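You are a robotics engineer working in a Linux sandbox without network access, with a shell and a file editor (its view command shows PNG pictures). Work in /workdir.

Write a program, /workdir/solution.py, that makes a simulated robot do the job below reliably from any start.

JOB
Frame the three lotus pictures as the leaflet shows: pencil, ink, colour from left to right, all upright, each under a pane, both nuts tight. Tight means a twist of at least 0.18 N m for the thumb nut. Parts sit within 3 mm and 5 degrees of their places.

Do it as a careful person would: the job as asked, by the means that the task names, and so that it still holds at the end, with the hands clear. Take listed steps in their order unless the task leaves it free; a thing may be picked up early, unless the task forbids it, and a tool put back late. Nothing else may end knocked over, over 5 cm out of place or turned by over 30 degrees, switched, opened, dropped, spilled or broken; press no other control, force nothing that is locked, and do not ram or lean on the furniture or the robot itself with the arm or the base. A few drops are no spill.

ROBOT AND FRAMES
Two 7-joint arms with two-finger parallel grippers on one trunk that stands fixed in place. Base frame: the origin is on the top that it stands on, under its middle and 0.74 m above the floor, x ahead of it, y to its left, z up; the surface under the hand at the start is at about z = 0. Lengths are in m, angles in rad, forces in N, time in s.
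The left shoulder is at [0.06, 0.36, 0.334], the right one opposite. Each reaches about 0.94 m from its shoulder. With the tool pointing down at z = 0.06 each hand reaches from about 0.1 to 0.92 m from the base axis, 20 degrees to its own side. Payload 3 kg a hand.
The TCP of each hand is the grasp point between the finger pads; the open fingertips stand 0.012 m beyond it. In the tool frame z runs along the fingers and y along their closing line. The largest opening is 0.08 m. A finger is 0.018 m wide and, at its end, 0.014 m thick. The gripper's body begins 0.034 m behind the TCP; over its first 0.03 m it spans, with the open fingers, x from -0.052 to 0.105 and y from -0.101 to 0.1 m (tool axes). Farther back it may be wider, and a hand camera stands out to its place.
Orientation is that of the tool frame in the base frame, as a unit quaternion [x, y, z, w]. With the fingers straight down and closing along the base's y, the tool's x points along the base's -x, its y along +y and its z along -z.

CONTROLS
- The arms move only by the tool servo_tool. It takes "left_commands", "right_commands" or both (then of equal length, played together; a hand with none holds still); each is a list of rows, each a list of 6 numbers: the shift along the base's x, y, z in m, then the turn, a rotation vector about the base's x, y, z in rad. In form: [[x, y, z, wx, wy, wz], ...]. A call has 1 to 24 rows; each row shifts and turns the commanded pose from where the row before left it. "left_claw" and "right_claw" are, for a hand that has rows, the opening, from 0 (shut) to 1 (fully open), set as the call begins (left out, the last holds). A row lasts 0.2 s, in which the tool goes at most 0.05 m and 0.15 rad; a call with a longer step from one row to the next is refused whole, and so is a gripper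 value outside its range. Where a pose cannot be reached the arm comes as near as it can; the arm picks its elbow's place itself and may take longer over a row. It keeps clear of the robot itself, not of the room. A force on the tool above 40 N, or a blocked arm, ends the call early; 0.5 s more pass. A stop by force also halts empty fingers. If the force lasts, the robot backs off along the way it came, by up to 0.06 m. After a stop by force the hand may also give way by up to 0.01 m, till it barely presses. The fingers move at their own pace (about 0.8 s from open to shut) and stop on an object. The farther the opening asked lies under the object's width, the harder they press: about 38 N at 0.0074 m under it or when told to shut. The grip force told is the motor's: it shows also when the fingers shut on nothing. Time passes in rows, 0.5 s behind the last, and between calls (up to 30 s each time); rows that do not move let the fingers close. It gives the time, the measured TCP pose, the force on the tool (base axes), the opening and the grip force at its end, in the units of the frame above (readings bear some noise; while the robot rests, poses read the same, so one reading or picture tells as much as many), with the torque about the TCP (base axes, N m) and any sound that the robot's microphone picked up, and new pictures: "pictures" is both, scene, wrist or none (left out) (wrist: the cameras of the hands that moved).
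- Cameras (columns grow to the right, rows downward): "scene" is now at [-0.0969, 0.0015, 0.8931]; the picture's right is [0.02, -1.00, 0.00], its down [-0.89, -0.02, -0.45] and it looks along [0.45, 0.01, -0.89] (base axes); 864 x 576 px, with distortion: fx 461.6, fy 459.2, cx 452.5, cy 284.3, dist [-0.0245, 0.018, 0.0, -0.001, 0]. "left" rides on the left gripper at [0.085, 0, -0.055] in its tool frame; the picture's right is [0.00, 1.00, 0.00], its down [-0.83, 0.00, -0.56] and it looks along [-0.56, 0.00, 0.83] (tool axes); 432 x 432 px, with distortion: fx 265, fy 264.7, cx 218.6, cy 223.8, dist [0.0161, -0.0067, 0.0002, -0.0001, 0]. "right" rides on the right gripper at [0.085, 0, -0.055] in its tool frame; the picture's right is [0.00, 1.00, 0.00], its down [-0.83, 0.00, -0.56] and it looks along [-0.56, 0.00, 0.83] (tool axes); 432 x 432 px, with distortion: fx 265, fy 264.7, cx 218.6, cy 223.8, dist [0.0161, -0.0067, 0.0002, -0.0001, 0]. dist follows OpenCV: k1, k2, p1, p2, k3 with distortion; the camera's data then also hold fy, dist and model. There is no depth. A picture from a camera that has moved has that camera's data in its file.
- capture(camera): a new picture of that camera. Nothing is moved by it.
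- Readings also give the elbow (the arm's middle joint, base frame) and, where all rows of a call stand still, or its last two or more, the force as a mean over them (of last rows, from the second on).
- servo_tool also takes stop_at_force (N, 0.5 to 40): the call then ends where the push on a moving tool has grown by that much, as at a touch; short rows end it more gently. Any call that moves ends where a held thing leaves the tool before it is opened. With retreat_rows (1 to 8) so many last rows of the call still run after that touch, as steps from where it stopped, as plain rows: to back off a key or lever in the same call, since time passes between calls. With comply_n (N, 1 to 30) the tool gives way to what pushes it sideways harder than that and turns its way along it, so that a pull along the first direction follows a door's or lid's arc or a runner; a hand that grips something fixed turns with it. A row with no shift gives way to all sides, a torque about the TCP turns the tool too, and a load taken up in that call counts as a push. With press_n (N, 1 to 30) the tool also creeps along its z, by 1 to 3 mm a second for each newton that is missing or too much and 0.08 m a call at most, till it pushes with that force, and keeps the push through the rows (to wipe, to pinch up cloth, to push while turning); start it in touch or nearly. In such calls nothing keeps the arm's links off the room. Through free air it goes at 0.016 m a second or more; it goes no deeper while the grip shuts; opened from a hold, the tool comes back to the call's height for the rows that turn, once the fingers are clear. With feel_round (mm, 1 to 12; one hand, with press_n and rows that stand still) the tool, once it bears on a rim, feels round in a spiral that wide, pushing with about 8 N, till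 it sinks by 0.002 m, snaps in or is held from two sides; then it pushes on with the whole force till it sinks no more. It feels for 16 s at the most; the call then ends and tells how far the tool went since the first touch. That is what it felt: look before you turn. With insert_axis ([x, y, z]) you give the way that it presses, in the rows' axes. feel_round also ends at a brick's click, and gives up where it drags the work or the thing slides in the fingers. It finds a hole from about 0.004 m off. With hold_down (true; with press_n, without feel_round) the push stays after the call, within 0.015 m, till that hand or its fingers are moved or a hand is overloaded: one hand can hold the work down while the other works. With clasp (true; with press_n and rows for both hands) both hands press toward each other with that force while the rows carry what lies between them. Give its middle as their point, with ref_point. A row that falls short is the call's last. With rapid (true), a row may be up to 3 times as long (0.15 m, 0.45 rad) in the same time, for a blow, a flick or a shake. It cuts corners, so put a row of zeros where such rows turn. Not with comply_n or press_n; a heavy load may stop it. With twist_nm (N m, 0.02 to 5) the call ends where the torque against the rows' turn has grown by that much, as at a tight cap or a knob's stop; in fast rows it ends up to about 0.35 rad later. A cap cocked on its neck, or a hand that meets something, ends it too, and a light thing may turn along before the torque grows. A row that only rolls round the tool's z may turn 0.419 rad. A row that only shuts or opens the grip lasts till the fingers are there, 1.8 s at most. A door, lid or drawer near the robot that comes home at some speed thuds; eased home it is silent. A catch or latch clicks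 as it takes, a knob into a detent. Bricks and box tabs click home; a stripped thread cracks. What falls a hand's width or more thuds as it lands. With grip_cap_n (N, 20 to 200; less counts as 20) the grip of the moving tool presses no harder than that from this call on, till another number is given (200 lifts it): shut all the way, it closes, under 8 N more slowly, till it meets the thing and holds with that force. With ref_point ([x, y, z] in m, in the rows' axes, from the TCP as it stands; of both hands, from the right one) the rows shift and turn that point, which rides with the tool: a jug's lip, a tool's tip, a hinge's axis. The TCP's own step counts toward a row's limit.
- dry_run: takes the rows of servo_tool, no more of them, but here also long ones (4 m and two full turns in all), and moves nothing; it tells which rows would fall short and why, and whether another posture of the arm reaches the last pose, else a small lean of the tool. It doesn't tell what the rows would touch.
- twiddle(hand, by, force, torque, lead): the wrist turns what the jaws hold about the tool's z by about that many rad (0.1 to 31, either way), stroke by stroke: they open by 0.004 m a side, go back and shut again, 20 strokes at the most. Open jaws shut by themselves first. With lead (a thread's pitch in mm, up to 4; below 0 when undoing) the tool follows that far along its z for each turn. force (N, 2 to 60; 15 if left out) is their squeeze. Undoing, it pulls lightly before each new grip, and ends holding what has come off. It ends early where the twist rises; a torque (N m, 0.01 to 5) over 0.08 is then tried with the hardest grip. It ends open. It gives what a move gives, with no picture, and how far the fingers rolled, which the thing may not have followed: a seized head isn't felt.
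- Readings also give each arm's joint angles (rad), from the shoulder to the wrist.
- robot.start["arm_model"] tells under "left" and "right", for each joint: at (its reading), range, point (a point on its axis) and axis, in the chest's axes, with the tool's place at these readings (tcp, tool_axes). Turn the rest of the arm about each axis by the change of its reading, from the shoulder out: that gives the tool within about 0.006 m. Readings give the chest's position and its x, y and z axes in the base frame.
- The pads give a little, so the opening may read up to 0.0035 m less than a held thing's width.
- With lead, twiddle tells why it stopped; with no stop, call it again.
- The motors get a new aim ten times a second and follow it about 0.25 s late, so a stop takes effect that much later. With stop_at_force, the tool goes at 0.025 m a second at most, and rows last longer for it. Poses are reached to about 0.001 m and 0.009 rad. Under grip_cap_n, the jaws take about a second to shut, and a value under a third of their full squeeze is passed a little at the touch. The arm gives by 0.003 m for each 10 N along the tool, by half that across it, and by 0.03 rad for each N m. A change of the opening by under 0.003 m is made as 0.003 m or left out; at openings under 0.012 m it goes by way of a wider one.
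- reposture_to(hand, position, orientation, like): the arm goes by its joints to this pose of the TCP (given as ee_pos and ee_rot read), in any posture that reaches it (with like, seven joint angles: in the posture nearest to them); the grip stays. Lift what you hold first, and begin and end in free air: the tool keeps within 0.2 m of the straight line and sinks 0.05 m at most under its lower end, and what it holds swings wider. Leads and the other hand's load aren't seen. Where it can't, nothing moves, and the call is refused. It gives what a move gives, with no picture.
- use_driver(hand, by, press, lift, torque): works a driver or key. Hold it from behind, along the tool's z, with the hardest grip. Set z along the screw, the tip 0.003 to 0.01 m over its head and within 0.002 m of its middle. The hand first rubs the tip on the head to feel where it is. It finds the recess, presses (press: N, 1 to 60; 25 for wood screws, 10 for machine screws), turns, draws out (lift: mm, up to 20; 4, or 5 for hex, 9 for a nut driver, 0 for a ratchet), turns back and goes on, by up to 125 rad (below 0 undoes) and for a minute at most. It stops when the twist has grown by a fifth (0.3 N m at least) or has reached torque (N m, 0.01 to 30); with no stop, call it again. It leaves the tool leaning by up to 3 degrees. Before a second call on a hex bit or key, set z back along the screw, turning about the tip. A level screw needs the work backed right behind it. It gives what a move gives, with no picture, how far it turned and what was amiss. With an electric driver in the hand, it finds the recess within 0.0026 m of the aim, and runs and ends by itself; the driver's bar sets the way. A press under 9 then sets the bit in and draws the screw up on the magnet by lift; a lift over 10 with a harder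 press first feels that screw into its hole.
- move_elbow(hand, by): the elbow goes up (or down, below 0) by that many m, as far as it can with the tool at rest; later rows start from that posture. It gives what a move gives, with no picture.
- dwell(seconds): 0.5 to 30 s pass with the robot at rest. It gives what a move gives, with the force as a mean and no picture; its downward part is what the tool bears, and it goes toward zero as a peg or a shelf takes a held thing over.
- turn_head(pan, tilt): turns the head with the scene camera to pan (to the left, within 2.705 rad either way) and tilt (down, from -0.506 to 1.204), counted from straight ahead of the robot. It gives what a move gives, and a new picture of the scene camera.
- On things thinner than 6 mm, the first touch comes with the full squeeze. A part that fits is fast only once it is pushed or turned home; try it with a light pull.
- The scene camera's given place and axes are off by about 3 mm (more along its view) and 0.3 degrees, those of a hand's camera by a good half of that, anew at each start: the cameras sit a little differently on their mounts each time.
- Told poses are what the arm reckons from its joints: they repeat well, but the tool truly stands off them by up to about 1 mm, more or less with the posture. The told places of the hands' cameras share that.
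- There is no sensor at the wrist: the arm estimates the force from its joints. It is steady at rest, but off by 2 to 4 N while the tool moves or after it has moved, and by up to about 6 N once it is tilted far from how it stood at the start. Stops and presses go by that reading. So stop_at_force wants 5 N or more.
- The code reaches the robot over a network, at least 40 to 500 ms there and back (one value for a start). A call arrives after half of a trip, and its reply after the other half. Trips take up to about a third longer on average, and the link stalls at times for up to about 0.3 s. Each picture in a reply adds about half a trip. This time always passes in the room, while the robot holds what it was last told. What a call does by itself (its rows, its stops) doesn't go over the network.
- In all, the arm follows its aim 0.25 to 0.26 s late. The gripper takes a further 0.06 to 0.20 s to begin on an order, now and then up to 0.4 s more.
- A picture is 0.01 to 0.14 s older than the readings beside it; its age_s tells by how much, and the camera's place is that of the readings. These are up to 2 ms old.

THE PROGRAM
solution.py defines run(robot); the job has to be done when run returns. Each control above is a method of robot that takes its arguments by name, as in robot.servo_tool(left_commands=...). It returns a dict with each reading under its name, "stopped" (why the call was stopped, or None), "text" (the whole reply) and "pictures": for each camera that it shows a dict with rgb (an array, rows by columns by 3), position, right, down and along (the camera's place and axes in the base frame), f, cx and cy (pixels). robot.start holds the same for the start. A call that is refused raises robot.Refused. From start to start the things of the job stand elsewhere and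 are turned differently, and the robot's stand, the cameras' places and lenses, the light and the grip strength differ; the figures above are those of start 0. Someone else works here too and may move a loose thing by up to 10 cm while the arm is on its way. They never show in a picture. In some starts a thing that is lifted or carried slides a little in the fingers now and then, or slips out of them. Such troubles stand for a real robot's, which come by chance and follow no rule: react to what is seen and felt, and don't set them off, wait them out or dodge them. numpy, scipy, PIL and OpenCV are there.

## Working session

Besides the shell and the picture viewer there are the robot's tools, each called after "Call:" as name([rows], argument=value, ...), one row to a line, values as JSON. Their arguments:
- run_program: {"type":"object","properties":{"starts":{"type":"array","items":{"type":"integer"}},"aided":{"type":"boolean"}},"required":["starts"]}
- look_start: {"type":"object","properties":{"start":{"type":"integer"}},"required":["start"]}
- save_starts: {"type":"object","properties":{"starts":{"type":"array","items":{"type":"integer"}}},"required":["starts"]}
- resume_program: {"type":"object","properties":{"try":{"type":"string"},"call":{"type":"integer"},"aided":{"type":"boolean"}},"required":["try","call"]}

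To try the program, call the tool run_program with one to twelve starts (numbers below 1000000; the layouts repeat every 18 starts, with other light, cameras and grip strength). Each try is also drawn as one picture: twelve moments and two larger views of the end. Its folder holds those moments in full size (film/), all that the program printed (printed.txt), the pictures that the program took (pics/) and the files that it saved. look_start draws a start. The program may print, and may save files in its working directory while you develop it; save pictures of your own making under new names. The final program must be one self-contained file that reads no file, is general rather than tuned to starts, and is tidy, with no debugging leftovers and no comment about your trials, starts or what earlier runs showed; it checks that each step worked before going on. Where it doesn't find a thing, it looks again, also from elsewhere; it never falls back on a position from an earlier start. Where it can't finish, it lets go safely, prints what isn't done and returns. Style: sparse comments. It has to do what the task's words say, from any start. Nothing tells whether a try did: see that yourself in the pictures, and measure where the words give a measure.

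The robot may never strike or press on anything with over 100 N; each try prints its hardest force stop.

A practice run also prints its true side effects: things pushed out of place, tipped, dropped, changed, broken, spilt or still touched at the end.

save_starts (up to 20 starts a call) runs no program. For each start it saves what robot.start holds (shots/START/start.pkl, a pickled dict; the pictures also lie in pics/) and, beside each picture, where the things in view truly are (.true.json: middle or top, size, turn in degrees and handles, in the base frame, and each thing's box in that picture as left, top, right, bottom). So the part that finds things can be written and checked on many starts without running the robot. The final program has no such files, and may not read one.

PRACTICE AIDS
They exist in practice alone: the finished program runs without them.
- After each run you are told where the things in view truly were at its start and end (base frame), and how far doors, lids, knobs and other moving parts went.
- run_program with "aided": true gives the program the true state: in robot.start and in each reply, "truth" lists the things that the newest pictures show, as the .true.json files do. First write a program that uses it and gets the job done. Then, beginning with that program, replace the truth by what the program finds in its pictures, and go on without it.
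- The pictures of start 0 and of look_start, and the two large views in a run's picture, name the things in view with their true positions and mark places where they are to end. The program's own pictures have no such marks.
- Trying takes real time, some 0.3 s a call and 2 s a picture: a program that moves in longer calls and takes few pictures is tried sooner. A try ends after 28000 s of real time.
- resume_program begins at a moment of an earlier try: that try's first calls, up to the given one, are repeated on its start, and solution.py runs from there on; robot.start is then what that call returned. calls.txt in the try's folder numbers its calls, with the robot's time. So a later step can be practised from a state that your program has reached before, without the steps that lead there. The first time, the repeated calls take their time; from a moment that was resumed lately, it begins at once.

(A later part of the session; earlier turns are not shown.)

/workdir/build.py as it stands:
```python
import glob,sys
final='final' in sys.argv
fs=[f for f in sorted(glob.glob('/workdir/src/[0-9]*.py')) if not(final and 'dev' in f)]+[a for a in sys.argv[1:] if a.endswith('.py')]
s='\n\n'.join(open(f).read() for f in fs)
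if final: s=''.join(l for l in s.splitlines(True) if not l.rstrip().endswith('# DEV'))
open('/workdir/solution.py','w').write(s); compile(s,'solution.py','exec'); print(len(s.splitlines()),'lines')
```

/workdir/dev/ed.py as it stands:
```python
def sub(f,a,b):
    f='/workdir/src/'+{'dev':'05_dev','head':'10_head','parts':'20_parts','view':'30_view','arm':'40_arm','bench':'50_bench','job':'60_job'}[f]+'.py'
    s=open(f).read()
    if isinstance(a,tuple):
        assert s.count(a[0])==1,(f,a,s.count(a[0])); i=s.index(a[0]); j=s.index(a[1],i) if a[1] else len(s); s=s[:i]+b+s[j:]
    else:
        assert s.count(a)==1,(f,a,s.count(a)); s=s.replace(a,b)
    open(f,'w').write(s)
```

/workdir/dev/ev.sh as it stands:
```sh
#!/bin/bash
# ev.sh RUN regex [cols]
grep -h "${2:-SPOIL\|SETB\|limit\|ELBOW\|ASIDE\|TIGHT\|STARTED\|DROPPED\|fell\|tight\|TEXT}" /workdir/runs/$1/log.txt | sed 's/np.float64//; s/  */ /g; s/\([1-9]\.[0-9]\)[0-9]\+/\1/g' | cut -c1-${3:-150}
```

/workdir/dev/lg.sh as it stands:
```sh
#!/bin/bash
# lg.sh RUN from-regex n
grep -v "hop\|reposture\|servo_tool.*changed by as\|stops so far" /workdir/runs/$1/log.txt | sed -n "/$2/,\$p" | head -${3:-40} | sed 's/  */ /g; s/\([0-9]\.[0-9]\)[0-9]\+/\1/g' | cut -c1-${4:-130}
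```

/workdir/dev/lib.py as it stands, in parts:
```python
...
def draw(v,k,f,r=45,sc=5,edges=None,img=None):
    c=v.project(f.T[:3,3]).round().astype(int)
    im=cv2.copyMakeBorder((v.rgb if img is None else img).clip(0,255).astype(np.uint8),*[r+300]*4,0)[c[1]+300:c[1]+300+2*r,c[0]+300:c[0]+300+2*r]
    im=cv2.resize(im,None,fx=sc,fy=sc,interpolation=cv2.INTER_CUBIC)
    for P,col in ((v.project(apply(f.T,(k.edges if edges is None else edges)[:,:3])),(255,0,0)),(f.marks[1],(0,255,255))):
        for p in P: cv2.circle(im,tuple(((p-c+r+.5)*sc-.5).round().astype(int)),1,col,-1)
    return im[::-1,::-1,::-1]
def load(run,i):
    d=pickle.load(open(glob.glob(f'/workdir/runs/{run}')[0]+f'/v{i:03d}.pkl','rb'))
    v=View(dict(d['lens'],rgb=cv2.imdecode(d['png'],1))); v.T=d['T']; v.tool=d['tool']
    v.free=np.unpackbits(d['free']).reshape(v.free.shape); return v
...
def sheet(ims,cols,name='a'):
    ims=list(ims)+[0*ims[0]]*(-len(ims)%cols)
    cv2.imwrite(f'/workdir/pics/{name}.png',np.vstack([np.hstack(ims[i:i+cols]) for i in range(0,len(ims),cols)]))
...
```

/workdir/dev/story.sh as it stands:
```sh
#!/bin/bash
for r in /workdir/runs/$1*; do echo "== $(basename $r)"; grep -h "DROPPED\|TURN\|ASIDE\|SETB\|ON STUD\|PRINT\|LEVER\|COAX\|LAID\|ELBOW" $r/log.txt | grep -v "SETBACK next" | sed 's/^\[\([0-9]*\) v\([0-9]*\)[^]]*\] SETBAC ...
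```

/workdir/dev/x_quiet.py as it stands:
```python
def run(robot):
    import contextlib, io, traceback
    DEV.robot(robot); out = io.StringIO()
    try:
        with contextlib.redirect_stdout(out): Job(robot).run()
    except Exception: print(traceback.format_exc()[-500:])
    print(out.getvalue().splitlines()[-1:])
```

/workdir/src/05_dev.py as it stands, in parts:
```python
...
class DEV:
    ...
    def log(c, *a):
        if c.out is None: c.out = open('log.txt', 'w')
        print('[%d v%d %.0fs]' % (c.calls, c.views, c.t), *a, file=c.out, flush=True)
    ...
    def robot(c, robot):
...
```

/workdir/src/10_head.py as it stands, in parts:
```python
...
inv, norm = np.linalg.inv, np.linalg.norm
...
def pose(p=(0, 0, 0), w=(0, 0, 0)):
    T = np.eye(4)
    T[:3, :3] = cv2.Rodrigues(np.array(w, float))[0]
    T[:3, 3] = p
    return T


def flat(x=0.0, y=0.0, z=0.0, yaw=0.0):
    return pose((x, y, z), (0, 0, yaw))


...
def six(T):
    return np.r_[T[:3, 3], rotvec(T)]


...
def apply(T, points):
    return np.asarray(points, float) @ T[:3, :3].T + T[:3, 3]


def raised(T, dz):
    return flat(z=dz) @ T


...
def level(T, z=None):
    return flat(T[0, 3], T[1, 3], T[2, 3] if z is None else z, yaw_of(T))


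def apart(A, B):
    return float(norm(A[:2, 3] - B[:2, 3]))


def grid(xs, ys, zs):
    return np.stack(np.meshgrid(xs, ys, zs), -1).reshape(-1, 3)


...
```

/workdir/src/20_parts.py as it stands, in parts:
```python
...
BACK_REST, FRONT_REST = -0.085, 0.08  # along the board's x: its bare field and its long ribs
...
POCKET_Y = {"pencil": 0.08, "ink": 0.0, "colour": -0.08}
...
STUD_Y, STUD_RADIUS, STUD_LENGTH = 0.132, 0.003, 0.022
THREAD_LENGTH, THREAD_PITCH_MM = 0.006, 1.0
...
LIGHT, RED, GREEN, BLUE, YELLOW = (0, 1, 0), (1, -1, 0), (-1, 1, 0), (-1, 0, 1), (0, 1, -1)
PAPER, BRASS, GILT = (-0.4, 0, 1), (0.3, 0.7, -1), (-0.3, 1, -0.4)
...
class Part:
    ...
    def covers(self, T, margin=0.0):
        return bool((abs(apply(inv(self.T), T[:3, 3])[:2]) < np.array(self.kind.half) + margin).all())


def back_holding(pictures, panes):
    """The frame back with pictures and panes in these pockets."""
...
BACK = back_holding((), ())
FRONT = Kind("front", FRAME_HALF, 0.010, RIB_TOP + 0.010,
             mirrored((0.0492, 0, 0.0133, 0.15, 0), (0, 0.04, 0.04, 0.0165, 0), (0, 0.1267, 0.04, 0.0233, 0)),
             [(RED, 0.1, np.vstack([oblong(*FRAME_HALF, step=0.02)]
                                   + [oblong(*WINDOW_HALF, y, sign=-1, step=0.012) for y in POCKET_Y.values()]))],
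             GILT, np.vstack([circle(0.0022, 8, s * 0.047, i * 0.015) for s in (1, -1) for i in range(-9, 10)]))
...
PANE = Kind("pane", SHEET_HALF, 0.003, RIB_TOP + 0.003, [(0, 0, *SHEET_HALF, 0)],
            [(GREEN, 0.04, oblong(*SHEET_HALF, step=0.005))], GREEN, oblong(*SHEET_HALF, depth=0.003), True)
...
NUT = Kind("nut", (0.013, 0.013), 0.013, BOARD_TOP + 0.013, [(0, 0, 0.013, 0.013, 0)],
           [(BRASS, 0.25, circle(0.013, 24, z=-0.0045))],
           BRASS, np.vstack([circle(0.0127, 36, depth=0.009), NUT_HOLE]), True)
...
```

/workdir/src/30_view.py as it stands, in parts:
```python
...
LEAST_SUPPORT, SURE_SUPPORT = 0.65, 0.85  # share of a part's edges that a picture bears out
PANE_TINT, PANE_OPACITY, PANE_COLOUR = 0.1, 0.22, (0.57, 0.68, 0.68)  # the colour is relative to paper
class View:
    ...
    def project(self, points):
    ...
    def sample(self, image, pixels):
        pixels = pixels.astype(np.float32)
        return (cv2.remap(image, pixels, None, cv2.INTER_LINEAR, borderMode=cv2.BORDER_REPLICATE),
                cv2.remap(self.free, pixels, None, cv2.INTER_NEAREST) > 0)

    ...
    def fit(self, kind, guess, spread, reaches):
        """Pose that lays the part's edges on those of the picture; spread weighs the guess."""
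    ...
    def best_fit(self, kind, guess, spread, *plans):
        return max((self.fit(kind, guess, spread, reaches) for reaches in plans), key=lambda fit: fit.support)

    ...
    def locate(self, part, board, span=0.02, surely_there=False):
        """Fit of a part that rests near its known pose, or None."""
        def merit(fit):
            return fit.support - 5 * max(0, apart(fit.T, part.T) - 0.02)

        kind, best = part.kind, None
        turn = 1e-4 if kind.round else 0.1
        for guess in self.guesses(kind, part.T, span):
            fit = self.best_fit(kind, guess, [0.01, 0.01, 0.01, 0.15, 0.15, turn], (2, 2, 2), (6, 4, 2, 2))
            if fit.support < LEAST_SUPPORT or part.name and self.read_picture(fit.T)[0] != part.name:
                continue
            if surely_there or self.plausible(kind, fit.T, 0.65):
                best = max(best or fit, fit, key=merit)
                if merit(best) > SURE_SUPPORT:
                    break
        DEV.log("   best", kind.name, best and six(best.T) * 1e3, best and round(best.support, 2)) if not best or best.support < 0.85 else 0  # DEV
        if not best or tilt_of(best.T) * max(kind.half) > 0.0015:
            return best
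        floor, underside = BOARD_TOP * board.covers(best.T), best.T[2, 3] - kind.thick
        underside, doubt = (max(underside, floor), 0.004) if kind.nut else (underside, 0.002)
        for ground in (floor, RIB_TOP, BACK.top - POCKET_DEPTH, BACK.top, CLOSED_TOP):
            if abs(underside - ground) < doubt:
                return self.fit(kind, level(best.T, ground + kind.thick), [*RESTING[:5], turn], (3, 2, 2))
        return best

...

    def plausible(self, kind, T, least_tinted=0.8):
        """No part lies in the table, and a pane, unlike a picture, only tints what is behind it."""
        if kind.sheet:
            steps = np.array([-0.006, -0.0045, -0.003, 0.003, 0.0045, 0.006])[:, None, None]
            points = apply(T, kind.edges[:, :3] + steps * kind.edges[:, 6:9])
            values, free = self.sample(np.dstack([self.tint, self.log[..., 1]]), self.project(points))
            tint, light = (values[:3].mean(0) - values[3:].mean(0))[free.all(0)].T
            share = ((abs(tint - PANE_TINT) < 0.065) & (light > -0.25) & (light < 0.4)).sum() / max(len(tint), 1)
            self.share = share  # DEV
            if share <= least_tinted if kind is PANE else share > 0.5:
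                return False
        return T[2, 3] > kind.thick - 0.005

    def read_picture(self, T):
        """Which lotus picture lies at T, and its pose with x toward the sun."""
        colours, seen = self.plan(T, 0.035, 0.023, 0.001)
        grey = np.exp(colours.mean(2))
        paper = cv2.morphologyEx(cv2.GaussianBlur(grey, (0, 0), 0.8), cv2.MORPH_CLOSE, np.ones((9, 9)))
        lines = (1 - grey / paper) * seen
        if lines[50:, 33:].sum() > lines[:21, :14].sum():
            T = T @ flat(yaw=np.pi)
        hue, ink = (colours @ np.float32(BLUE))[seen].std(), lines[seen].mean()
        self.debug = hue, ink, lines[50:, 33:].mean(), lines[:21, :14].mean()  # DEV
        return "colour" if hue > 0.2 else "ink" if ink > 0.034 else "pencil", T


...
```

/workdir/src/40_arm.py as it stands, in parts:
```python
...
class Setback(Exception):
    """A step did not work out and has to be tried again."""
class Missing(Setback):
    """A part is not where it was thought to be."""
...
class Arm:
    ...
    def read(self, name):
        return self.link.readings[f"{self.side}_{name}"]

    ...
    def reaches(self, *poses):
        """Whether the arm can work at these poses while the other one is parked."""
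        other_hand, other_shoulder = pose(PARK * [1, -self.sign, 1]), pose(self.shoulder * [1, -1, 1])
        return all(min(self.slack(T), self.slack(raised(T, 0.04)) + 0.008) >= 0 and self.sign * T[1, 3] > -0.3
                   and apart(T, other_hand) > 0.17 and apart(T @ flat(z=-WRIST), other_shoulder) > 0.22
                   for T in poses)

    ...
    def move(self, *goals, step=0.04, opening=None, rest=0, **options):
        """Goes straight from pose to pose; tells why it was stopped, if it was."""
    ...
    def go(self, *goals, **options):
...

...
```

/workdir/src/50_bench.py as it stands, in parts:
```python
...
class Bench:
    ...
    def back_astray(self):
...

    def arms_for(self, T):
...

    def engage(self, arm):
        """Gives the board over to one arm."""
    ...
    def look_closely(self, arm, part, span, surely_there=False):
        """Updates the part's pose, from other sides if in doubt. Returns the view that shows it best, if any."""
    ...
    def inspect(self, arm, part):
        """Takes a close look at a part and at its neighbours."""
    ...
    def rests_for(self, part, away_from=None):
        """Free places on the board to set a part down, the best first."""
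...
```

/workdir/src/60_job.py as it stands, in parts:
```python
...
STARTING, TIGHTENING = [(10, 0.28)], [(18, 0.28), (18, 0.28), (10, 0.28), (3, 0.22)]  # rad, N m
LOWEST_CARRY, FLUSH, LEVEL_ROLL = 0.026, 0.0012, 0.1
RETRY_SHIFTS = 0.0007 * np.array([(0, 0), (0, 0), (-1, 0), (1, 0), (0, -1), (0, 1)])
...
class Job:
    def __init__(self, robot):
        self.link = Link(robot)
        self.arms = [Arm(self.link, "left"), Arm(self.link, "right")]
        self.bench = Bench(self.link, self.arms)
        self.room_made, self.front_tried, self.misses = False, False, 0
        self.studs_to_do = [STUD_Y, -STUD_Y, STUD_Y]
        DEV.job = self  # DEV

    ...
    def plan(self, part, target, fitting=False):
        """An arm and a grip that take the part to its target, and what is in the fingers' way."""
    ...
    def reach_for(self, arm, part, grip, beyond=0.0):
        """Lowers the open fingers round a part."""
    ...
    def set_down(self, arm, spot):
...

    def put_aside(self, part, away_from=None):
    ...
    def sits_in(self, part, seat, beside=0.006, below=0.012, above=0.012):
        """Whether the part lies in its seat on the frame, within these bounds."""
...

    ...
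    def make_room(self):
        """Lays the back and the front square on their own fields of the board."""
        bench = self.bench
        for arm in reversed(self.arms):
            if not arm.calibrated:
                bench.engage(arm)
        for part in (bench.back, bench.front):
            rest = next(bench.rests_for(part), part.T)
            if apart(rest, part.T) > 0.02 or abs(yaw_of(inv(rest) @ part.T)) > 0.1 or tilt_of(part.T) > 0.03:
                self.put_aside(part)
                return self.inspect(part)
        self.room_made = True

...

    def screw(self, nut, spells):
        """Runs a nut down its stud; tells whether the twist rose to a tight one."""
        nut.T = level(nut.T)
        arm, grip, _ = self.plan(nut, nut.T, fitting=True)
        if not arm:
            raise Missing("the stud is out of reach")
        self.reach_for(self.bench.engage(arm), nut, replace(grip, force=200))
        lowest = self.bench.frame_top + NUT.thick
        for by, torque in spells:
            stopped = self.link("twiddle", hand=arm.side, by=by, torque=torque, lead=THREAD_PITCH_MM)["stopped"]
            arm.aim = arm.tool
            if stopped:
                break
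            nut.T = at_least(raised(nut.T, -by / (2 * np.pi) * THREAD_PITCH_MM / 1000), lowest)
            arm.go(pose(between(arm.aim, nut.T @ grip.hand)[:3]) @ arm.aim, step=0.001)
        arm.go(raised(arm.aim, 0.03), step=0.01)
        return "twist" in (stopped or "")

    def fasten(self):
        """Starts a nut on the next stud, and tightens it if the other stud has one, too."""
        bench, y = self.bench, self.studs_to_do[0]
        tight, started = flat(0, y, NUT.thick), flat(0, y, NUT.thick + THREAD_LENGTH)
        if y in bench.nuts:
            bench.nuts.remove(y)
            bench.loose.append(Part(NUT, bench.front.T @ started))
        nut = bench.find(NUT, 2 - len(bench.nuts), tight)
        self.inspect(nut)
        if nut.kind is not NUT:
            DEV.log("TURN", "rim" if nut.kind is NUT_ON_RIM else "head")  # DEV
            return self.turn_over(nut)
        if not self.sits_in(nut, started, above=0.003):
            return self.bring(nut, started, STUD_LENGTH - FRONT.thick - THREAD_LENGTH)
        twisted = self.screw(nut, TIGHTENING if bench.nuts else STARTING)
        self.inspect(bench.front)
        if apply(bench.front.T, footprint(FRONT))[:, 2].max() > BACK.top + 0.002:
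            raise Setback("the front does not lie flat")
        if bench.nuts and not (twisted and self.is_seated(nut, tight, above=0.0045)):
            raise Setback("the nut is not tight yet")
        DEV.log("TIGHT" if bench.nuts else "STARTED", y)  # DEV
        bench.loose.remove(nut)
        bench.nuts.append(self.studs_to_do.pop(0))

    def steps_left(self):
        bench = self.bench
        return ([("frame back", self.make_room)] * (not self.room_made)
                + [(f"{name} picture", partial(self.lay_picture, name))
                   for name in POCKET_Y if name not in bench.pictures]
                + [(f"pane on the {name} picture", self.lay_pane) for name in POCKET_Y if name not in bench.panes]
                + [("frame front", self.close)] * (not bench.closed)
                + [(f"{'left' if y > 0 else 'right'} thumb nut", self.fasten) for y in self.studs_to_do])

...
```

```bash
cd /workdir/dev && cat > e7.py <<'EOF'
from ed import sub
sub('view',('    def plausible(self, kind, T,','    def read_picture'),'''    def plausible(self, kind, T, leeway=0.0):
        """No part lies in the table, a pane only tints what is behind it, and paper stands out."""
        if kind.sheet:
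            steps = np.array([-0.006, -0.0045, -0.003, 0.003, 0.0045, 0.006])[:, None, None]
            pixels = self.project(apply(T, kind.edges[:, :3] + steps * kind.edges[:, 6:9]))
            values, free = self.sample(np.dstack([self.tint, self.log @ np.float32([LIGHT, PAPER]).T]), pixels)
            tint, light, paper = (values[:3].mean(0) - values[3:].mean(0))[free.all(0)].T
            tests = (abs(tint - PANE_TINT) < 0.065) & (light > -0.25) & (light < 0.4), paper > 0.4
            tinted, pale = np.sum(tests, 1) / max(len(tint), 1)
            if not (tinted > 0.8 - leeway if kind is PANE else tinted < 0.5 < pale + leeway):
                return False
        return T[2, 3] > kind.thick - 0.005

''')
sub('view','self.plausible(kind, fit.T, 0.65)','self.plausible(kind, fit.T, leeway=0.16)')
sub('job','''        for part in (bench.back, bench.front):
            rest = next(''','''        field = Part(BACK, level(bench.board.T @ flat(BACK_REST), BACK.top))
        for part in bench.loose:
            if field.covers(part.T, 0.02) and bench.back_astray():
                return self.put_aside(part, away_from=field)
        for part in (bench.back, bench.front):
            rest = next(''')
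sub('job',('    def screw(self','        lowest = '),'''    def straddle(self, nut):
        """Lowers the open fingers round a nut on its stud."""
        nut.T = level(nut.T)
        arm, grip, _ = self.plan(nut, nut.T, fitting=True)
        if not arm:
            raise Missing("the stud is out of reach")
        self.reach_for(self.bench.engage(arm), nut, replace(grip, force=200))
        return arm, grip

    def screw(self, nut, spells):
        """Runs a nut down its stud; tells whether the twist rose to a tight one."""
        arm, grip = self.straddle(nut)
''')
sub('job','''            raise Setback("the front does not lie flat")
''','''            bench.loose.remove(nut)
            self.studs_to_undo, self.studs_to_do, bench.nuts = [y, *bench.nuts], list(STUD_ORDER), []
            raise Setback("the front does not lie flat")
''')
sub('job','''    def steps_left(self):
''','''    def unfasten(self):
        """Takes a nut off again. With both studs bare, the front counts as loose."""
        bench, seat = self.bench, flat(0, self.studs_to_undo[0], NUT.thick + THREAD_LENGTH / 2)
        nut = Part(NUT, bench.front.T @ seat)
        if not (bench.look_closely(bench.engage(self.arms_for(nut)[0]), nut, 0.02) and self.sits_in(nut, seat, 0.02)):
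            self.studs_to_undo.pop(0)
            bench.closed, bench.back.T = bool(self.studs_to_undo), level(bench.front.T, BACK.top)
            return
        arm, grip = self.straddle(nut)
        hold = inv(arm.tool) @ nut.T
        reply = self.link("twiddle", hand=arm.side, by=-18, lead=-THREAD_PITCH_MM)
        DEV.log("UNDO", reply["text"])  # DEV
        arm.aim = arm.tool
        if arm.read("grip_force") > 4:
            arm.load, arm.grip, arm.hold = nut, grip, hold
            bench.loose.append(nut)
        arm.go(raised(arm.aim, 0.015), step=0.003)
        if arm.load:
            self.set_down(arm, next(bench.rests_for(nut)))
        self.inspect(bench.front)

    def steps_left(self):
''')
sub('job','''                + [("frame front", self.close)] * (not bench.closed)
''','''                + [("frame front", self.unfasten)] * len(self.studs_to_undo)
                + [("frame front", self.close)] * (not bench.closed)
''')
sub('job','self.studs_to_do = [STUD_Y, -STUD_Y, STUD_Y]','self.studs_to_do, self.studs_to_undo = list(STUD_ORDER), []')
sub('job','LOWEST_CARRY, FLUSH','STUD_ORDER = (STUD_Y, -STUD_Y, STUD_Y)  # the first nut is only started, and tightened last\nLOWEST_CARRY, FLUSH')
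EOF
python e7.py; cat > x_undo.py <<'EOF'
class Job(Job):
    def run(self):
        b = self.bench
        b.pictures, b.panes, b.closed, self.room_made, self.front_tried = list(POCKET_Y), list(POCKET_Y), True, True, True
        self.arms[0].move(raised(self.arms[0].aim, 0.04))
        b.back = Part(back_holding(b.pictures, b.panes), flat(0.27, -0.078, BACK.top, 0.23))
        self.studs_to_undo = [STUD_Y]
        super().run()
EOF
cd ..; python build.py dev/x_undo.py; sed -n 365,370p runs/052_start63/calls.txt
```

```text
1536 lines
365 554.7 s servo_tool
366 559.5 s servo_tool
367 591.8 s twiddle
368 592.8 s servo_tool
369 594.2 s servo_tool
370 595.1 s servo_tool
```

Call:
resume_program(try="052_start63", call=369)

```text
start 63: the program crashed; ended at 594 s after 0 calls; force stops 0; side effects: none; picture: runs/053_start63/film.png
truly, at the start (base frame, m): frame back middle [0.181, -0.095, 0.029], turned -82.0 degrees; pencil picture middle [0.366, 0.136, 0.017], turned -87.0 degrees; acrylic pane middle [0.389, -0.294, 0.017], turned -87.0 degrees; ink picture middle [0.23, 0.234, 0.017], turned -87.0 degrees; acrylic pane middle [0.264, -0.405, 0.017], turned -87.0 degrees; colour picture middle [0.236, 0.129, 0.017], turned -87.0 degrees; acrylic pane middle [0.259, -0.301, 0.017], turned -87.0 degrees; frame front middle [0.412, -0.077, 0.02], turned -87.0 degrees; thumb nut middle [0.309, 0.343, 0.007], turned -60.0 degrees; thumb nut middle [0.343, -0.46, 0.015], turned 65.0 degrees; framing leaflet middle [0.633, -0.048, 0.133], turned -90.0 degrees; framing board middle [0.332, -0.081, 0.008], turned -87.0 degrees
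truly, at the end (base frame, m): frame back middle [0.272, -0.08, 0.029], turned -77.0 degrees; pencil picture middle [0.254, -0.002, 0.022], turned -76.0 degrees; ink picture middle [0.272, -0.08, 0.022], turned -77.0 degrees; acrylic pane middle [0.287, -0.159, 0.027], turned -76.0 degrees; colour picture middle [0.291, -0.158, 0.022], turned -77.0 degrees; acrylic pane middle [0.271, -0.079, 0.026], turned -77.0 degrees; frame front middle [0.272, -0.079, 0.034], turned -77.0 degrees; thumb nut middle [0.241, 0.049, 0.048], turned 82.0 degrees; thumb nut middle [0.344, -0.46, 0.015], turned 65.0 degrees; framing board middle [0.333, -0.081, 0.008], turned -87.0 degrees; framing leaflet middle [0.633, -0.048, 0.133], turned -90.0 degrees
Traceback (most recent call last):
  File "solution.py", line 1526, in run
    Job(robot).run()
    ~~~^^^^^^^
  File "solution.py", line 1105, in __init__
    self.arms = [Arm(self.link, "left"), Arm(self.link, "right")]
                 ~~~^^^^^^^^^^^^^^^^^^^
  File "solution.py", line 607, in __init__
    self.mount = inv(self.tool) @ View(link.readings["pictures"][side]).told
                                       ~~~~~~~~~~~~~~~~~~~~~~~~~^^^^^^
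KeyError: 'left'
```

```bash
cd /workdir/dev && cat >> x_undo.py <<'EOF'
def run(robot):
    DEV.robot(robot)
    robot.start['pictures'] = {s: robot.capture(camera=s)['pictures'][s] for s in ('left', 'right')}
    Job(robot).run()
EOF
cd ..; python build.py dev/x_undo.py
```

```text
1540 lines
```

Call:
resume_program(try="052_start63", call=369)

```text
start 63: the program ran to its end; ended at 1069 s after 347 calls; force stops 0; side effects: none; picture: runs/054_start63/film.png
truly, at the start (base frame, m): frame back middle [0.181, -0.095, 0.029], turned -82.0 degrees; pencil picture middle [0.366, 0.136, 0.017], turned -87.0 degrees; acrylic pane middle [0.389, -0.294, 0.017], turned -87.0 degrees; ink picture middle [0.23, 0.234, 0.017], turned -87.0 degrees; acrylic pane middle [0.264, -0.405, 0.017], turned -87.0 degrees; colour picture middle [0.236, 0.129, 0.017], turned -87.0 degrees; acrylic pane middle [0.259, -0.301, 0.017], turned -87.0 degrees; frame front middle [0.412, -0.077, 0.02], turned -87.0 degrees; thumb nut middle [0.309, 0.343, 0.007], turned -60.0 degrees; thumb nut middle [0.343, -0.46, 0.015], turned 65.0 degrees; framing leaflet middle [0.633, -0.048, 0.133], turned -90.0 degrees; framing board middle [0.332, -0.081, 0.008], turned -87.0 degrees
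truly, at the end (base frame, m): frame back middle [0.271, -0.079, 0.029], turned -77.0 degrees; pencil picture middle [0.253, -0.001, 0.022], turned -76.0 degrees; acrylic pane middle [0.253, -0.001, 0.026], turned -76.0 degrees; ink picture middle [0.272, -0.079, 0.022], turned -77.0 degrees; acrylic pane middle [0.287, -0.158, 0.027], turned -76.0 degrees; colour picture middle [0.29, -0.157, 0.022], turned -77.0 degrees; acrylic pane middle [0.27, -0.078, 0.026], turned -77.0 degrees; frame front middle [0.271, -0.078, 0.034], turned -77.0 degrees; thumb nut middle [0.41, -0.076, 0.015], turned -110.0 degrees; thumb nut middle [0.344, -0.46, 0.015], turned 65.0 degrees
Setback: the front cannot be moved
Setback: the front cannot be moved
Setback: the front cannot be moved
Setback: the front cannot be moved
Setback: the front cannot be moved
Setback: the front cannot be moved
Setback: the front cannot be moved
Setback: the front cannot be moved
Setback: the front cannot be moved
Setback: the front cannot be moved
Setback: the front cannot be moved
Setback: the front cannot be moved
Setback: the front cannot be moved
Setback: the front cannot be moved
Setback: the front cannot be moved
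Setback: the front cannot be moved
Setback: the front cannot be moved
Setback: the front cannot be moved
Not done: frame front, left thumb nut, right thumb nut
```

```bash
cd /workdir && dev/lg.sh 054_start63 "calibrate" 60 260 | grep -v "^\(left\|right\|chest\|head\)" | head -30
```

```text
[32 v7 634s] calibrate left [ -0.5 -1.2 -1.8 1.7 0.2 1.9 271.6 -78.2 39.6 -1.3 27.7 230.4] res 0.1
[36 v8 638s] sight left nut [240.9 49.2 55.5 -2.2 -22.5 221.5] moved [ -0.0 -1.5 2.5 0.2 -22.5 -0. ] 1.0
[36 v8 638s] off nut 2.6 [-0.4 -0.4 -0.4 -0.4]
[38 v9 640s] best nut [241.3 49.0 54.9 23.2 -16.2 217.7] 0.7
[38 v9 640s] sight left nut [241.3 49.0 54.9 23.2 -16.2 217.7] moved [ 0.4 -0.1 -0.5 24.8 -13.5 -3.7] 0.7
[40 v9 648s] at grip [ 0.3 -0.2 -0.4] [-0. 0. 1.6 -0. 0. ] 0.0 0.0
[41 v9 696s] twiddle left [240.4 50.6 63.1] F [1.7, -0.8, -0.4] [0.0 0.1 0.0] w 0.0 it has come off its thread and is still held
[41 v9 696s] ['fingers rolled: -10.6', 'strokes: 4', 'stopped: it has come off its thread and is still held']
[41 v9 696s] UNDO time_s: 696.0
fingers rolled: -10.6
strokes: 4
stopped: it has come off its thread and is still held
[50 v10 714s] sight left front [271.1 -77.6 39.8 -0.9 26.5 234.2] moved [-2.1 0.8 0.1 0.6 -1.2 3.7] 1.0
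[54 v11 719s] best nut None None
[58 v12 722s] best nut None None
[62 v13 726s] sight left front [271. -77.7 39.5 -1.0 26.7 234.0] moved [-0.1 -0.0 -0.3 -0.2 0.2 -0.2 ] 1.0
[62 v13 726s] off front 0.2 [3.8 0.5 4.4 1.1]
[62 v13 726s] BRING front left
[62 v13 726s] ASIDE front
[66 v14 730s] sight left front [271.1 -77.5 39.5 -1.0 27.7 234.0] moved [ 0.1 0.2 0.0 -0.0 0.9 0.0] 1.0
[66 v14 730s] SETBACK the front cannot be moved
[74 v15 739s] scene board 0.6 (331 -80 3)
[74 v15 739s] scene back 0.3 (260 -80 12)
[74 v15 739s] scene back 0.2 (290 -166 12)
[74 v15 739s] scene back 0.2 (370 -144 -74)
[74 v15 739s] scene back 0.2 (240 8 12)
[74 v15 739s] scene front 0.7 (270 -78 12)
[74 v15 739s] found nut 0.8 (340 -456 3)
[74 v15 739s] found nut 0.8 (407 -74 3)
[78 v16 745s] sight left front [271.1 -77.5 39.7 -1.2 26.8 234.0] moved [ 1.1 0.4 14.7 -4.1 26.4 12.5] 1.0
```

```bash
cd /workdir/dev && cat > e8.py <<'EOF'
from ed import sub
sub('bench','''    def back_astray(self):
        off = inv(self.board.T @ flat(BACK_REST)) @ self.back.T
''','''    def field(self, kind):
        """The frame's back or front as it would lie on its own field of the board."""
        return Part(kind, level(self.board.T @ flat(BACK_REST if kind is BACK else FRONT_REST), kind.top))

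    def back_astray(self):
        off = inv(self.field(BACK).T) @ self.back.T
''')
sub('bench','''        kind, steps = part.kind, np.arange(-10, 11) * 0.01
''','''        kind = part.kind
''')
sub('bench','''            field = self.board.T @ flat(BACK_REST if part is self.back else FRONT_REST)
            spots = [field @ pose(shift) for shift in sorted(grid(steps, steps, [0]), key=norm)]
''','''            field, wide = self.field(BACK if part is self.back else FRONT), 30 if kind.nut else 10
            shifts = 0.01 * grid(range(-10, 11), range(-wide, wide + 1), [0])
            spots = [field.T @ pose(shift) for shift in sorted(shifts, key=norm)]
''')
sub('job','''        field = Part(BACK, level(bench.board.T @ flat(BACK_REST), BACK.top))
        for part in bench.loose:
            if field.covers(part.T, 0.02) and bench.back_astray():
                return self.put_aside(part, away_from=field)
''','''        if bench.back_astray() and self.clear(bench.field(BACK)):
            return
''')
sub('job','''    def insert(self''','''    def clear(self, field):
        """Takes one loose part off a field of the board, if there is any."""
        for part in self.bench.loose:
            if field.covers(part.T, 0.02):
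                self.put_aside(part, away_from=field)
                return True
        return False

    def insert(self''')
sub('job','''        if blocker or not arm or hides_back''','''        if hides_back and self.clear(bench.field(FRONT)):
            return
        if blocker or not arm or hides_back''')
sub('job','''        arm.go(raised(arm.aim, 0.01), step=0.005)
        self.misses = 0
''','''        on_studs = part.kind is FRONT and self.bench.back.covers(part.T)
        arm.go(raised(arm.aim, 0.01 + on_studs * STUD_LENGTH), step=0.005)
        self.misses = 0
''')
sub('job','''    def put_aside(self''','''    def unload(self, arm, away_from=None):
        for spot in self.bench.rests_for(arm.load, away_from):
            if arm.reaches(spot @ inv(arm.hold)):
                return self.set_down(arm, spot)
        raise Setback(f"there is no room for the {arm.load.kind.name}")

    def put_aside(self''')
sub('job','''            self.set_down(arm, next(bench.rests_for(nut)))
''','''            self.unload(arm, away_from=bench.field(FRONT))
''')
sub('job','''            with suppress(Setback, StopIteration):
                self.set_down(arm, next(T for T in self.bench.rests_for(arm.load) if arm.reaches(T @ inv(arm.hold))))
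''','''            with suppress(Setback):
                self.unload(arm)
''')
sub('job','''        reply = self.link("twiddle", hand=arm.side, by=-18, lead=-THREAD_PITCH_MM)
        DEV.log("UNDO", reply["text"])  # DEV
''','''        self.link("twiddle", hand=arm.side, by=-18, lead=-THREAD_PITCH_MM)
        DEV.log("UNDO")  # DEV
''')
EOF
python e8.py; cd ..; sed -i 's/DROPPED\\|TURN/DROPPED\\|UNDO\\|TURN/' dev/story.sh; python build.py dev/x_undo.py
```

```text
1560 lines
```

Call:
resume_program(try="052_start63", call=369)

```text
start 63: the program ran to its end; ended at 1502 s after 373 calls; force stops 0; side effects: none; picture: runs/055_start63/film.png
truly, at the start (base frame, m): frame back middle [0.181, -0.095, 0.029], turned -82.0 degrees; pencil picture middle [0.366, 0.136, 0.017], turned -87.0 degrees; acrylic pane middle [0.389, -0.294, 0.017], turned -87.0 degrees; ink picture middle [0.23, 0.234, 0.017], turned -87.0 degrees; acrylic pane middle [0.264, -0.405, 0.017], turned -87.0 degrees; colour picture middle [0.236, 0.129, 0.017], turned -87.0 degrees; acrylic pane middle [0.259, -0.301, 0.017], turned -87.0 degrees; frame front middle [0.412, -0.077, 0.02], turned -87.0 degrees; thumb nut middle [0.309, 0.343, 0.007], turned -60.0 degrees; thumb nut middle [0.343, -0.46, 0.015], turned 65.0 degrees; framing leaflet middle [0.633, -0.048, 0.133], turned -90.0 degrees; framing board middle [0.332, -0.081, 0.008], turned -87.0 degrees
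truly, at the end (base frame, m): frame back middle [0.271, -0.071, 0.029], turned -78.0 degrees; pencil picture middle [0.254, 0.008, 0.022], turned -77.0 degrees; acrylic pane middle [0.254, 0.008, 0.026], turned -77.0 degrees; ink picture middle [0.272, -0.071, 0.022], turned -78.0 degrees; acrylic pane middle [0.288, -0.148, 0.026], turned -78.0 degrees; colour picture middle [0.288, -0.148, 0.022], turned -78.0 degrees; acrylic pane middle [0.271, -0.07, 0.026], turned -77.0 degrees; frame front middle [0.271, -0.07, 0.032], turned -78.0 degrees; thumb nut middle [0.243, 0.058, 0.044], turned -114.0 degrees; thumb nut middle [0.299, -0.2, 0.044], turned 68.0 degrees
Setback: the nut is not where it was
The pictures are framed.
```

```bash
cd /workdir && dev/story.sh 055; dev/ev.sh 055_start63 "proud\|twiddle\|seated\|best nut\|SETB" 140; echo; grep -c "SETBACK the nut is not where" runs/05[12]*/log.txt | grep -v ":0"; dev/lg.sh 052_start58 "seated front" 30 140 | grep -v servo
```

```text
== 055_start63
UNDO ASIDE front COAX left <225v29 nut is not where it was> ASIDE nut 

[38 v9 640s] best nut [241.2 49.1 55.2 3.9 -18.3 221.7] 0.75
[41 v9 696s] twiddle left [241.9 50. 63. ] F [2.1, -0.1, -0.8] [0.02 0.19 0.11] w 0.0235 it has come off its thread and is still held
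[54 v11 718s] best nut None None
[58 v12 722s] best nut None None
[95 v17 778s] proud [-0.5 -0.5]
[107 v17 796s] proud [-0.4 -0.5]
[136 v23 841s] proud [-0.4 2.3]
[182 v24 921s] proud [-0.8 -0.8]
[211 v26 966s] seated front [-0.09 0.09 2.0 1.2 2.9 -2.8]
[221 v28 977s] best nut None None
[225 v29 981s] best nut None None
[225 v29 981s] SETBACK the nut is not where it was
[260 v34 1030s] seated nut [-0.55 0.55 1.4 -0.66 4.2 0.04]
[268 v36 1040s] best nut [241.5 51.1 57.3 -21.0 -11.9 226. ] 0.79
[271 v36 1081s] twiddle left [242.5 52.8 59.4] F [1.8, -1.7, -2.1] [0.27 0.11 0.04] w 0.0376 
[318 v43 1160s] seated nut [-0.58 -0.22 1.2 -0.93 -1.6 -2.1]
[329 v45 1241s] twiddle left [ 299.9 -204.2 55. ] F [3.8, -0.8, -2.3] [ 0.12 0.23 -0.11] w 0.0376 
[331 v45 1309s] twiddle left [ 299.6 -202.4 55.7] F [3.3, -0.4, -3.3] [0.08 0.29 0.13] w 0.0376 
[333 v45 1335s] twiddle left [ 300.2 -201.6 52.6] F [2.5, 1.0, -2.3] [-0.05 0.3 0.09] w 0.0372 the twist at the wrist rose to the torque ask
[354 v49 1362s] best nut [242.3 55.9 55.3 9.5 -9.6 212.9 ] 0.77
[357 v49 1435s] twiddle left [242.4 56.9 54. ] F [2.9, 0.2, -0.6] [0.04 0.1 0.13] w 0.0396 
[359 v49 1486s] twiddle left [243.5 58.8 53.8] F [2.3, -1.1, -2.4] [0.13 0.21 0.03] w 0.0376 the twist at the wrist rose to the torque asked

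runs/051_start69/log.txt:1
runs/052_start58/log.txt:1
runs/052_start63/log.txt:3
[328 v45 478s] seated front [ 0.4 -0.1 1.5 -2.4 -0.1 -0.2]
[334 v46 484s] sight left front [253. 72.0 37.6 0.6 -0.0 -5.8] moved [-0.3 0.0 -0.9 3.0 0.0 -1.7 ] 1.0
[334 v46 484s] off front 0.3 [0.5 0.5 0.7 0.7]
[338 v47 488s] sight left nut [360.3 424.9 20.9 0. -0.0 -18.4] moved [-1.2 -0.7 -0.0 0. -0.0 0.1] 0.9
[338 v47 488s] tight nut
[338 v47 488s] BRING nut None
[338 v47 488s] ASIDE nut
[342 v48 491s] sight left nut [360.3 425.1 20.9 0. -0.0 -18.2] moved [ 0.0 0.1 0.0 0. -0. 0.2 ] 1.0
[344 v49 494s] sight left nut [359.9 425.0 21.0 -0.0 -0.0 -18.2] moved [-0.3 -0.1 0.0 -0.0 0.0 -0.0] 1.0
[346 v49 500s] at grip [ 0.3 -0.3 -0.3] [ -0. 0. 1.6 -0. -785.4] 0.0 0.0
[347 v49 502s] shut 236 27.4
[356 v50 520s] sight left nut [417.5 70.9 20.9 0.0 -0.0 -6.8] moved [ 0.3 -0.1 -0.0 7.1 1.3 0.6] 0.9
[356 v50 520s] BRING nut right
[361 v51 529s] best nut None None
[361 v51 529s] SETBACK the nut is not where it was
[369 v52 537s] scene board 0.6 (337 71 0)
[369 v52 537s] scene front 0.7 (256 72 0)
[369 v52 537s] found nut 0.8 (405 -203 0)
[369 v52 537s] found nut 0.8 (449 64 0)
[373 v53 542s] sight left front [252.9 72.0 37.5 0.7 -0.1 -5.9] moved [-3.0 0.0 0.5 0.7 -0.1 -5.9] 1.0
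[377 v54 546s] sight left nut [447.4 63.6 20.9 0.0 -0.0 -9.5] moved [-2.3 -0.4 -0.0 0.0 -0.0 0.6] 1.0
[377 v54 546s] tight nut (np.float64(0.0), 'leaflet')
[377 v54 546s] BRING nut right
[377 v54 546s] ASIDE nut
[381 v55 550s] sight left nut [447.5 63.6 20.9 0. -0.0 -9.2] moved [ 0.1 -0.0 -0.0 -0. 0.0 0.3] 1.0
[383 v56 555s] best nut [447.7 64.2 21.9 -27.3 44.0 -3.5] 0.6
[383 v56 555s] sight left nut [447.4 63.7 21.0 -0.0 0.0 -2.9] moved [-0.1 0.1 0.0 -0.0 0.0 6.3 ] 0.6
[385 v56 562s] at grip [ 0.1 -0.1 0.0] [ -0.0 -0.0 3.6 181.1 -2075.9] 0.0 0.0
[386 v56 564s] shut 250 27.0
[395 v57 578s] sight left nut [378.6 69.9 20.9 0. -0.0 -9.4] moved [ 0.2 -0.5 -0.0 1.8 2.9 0.3 ] 0.9
```

```bash
cd /workdir/dev && cat > t6.py <<'EOF'
from lib import *
ims=[]
for run,i,p in (('052_start63',62,(0.2435,0.054,0.0505)),('052_start63',75,(0.2437,0.0545,0.0505)),('052_start58',56,(0.4474,0.0637,0.021)),('055_start63',36,(0.2415,0.0511,0.0573))):
    v=load(run,i); f=v.best_fit(NUT,flat(*p),[0.01, 0.01, 0.01, 0.15, 0.15, 1e-4], (2, 2, 2), (6, 4, 2, 2)); print(f.support,six(f.T)*1e3)
    ims.append(draw(v,NUT,f,r=50,sc=3))
sheet(ims,4)
EOF
python t6.py; cd ..; grep -h "sight [a-z]* nut" runs/05[12]*/log.txt | awk '{print $NF}' | sort -n | awk '{a[NR]=$1} END{print NR, a[1], a[int(NR*.02)+1],a[int(NR*.05)+1], a[int(NR*.1)], a[int(NR*.25)], a[int(NR*.5)]}'
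```

```text
0.6130778725715773 [243.18  53.74  51.92  -6.18   1.75  -0.  ]
0.6074453106713186 [243.51  54.66  50.93 -11.17   5.52  -0.01]
0.6149074052641805 [447.62  64.2   21.82 -25.39  20.62  -0.02]
0.7862819077220607 [241.57  51.12  57.31  -7.06 -11.97   0.  ]
357 0.59 0.64 0.76 0.84 0.92 1.00
```

View /workdir/pics/a.png

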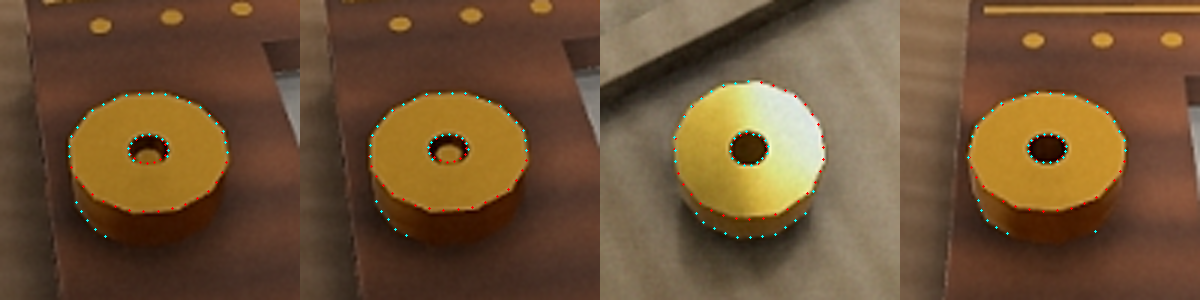

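```bash
cd /workdir/dev && cat > e9.py <<'EOF'
from ed import sub
sub('view','''            if fit.support < LEAST_SUPPORT or part.name and''','''            least = 0.52 if kind.nut and apart(fit.T, part.T) < 0.0015 else LEAST_SUPPORT  # brass glares
            if fit.support < least or part.name and''')
EOF
python e9.py; cd ..; python build.py dev/x_quiet.py
```

```text
1556 lines
```

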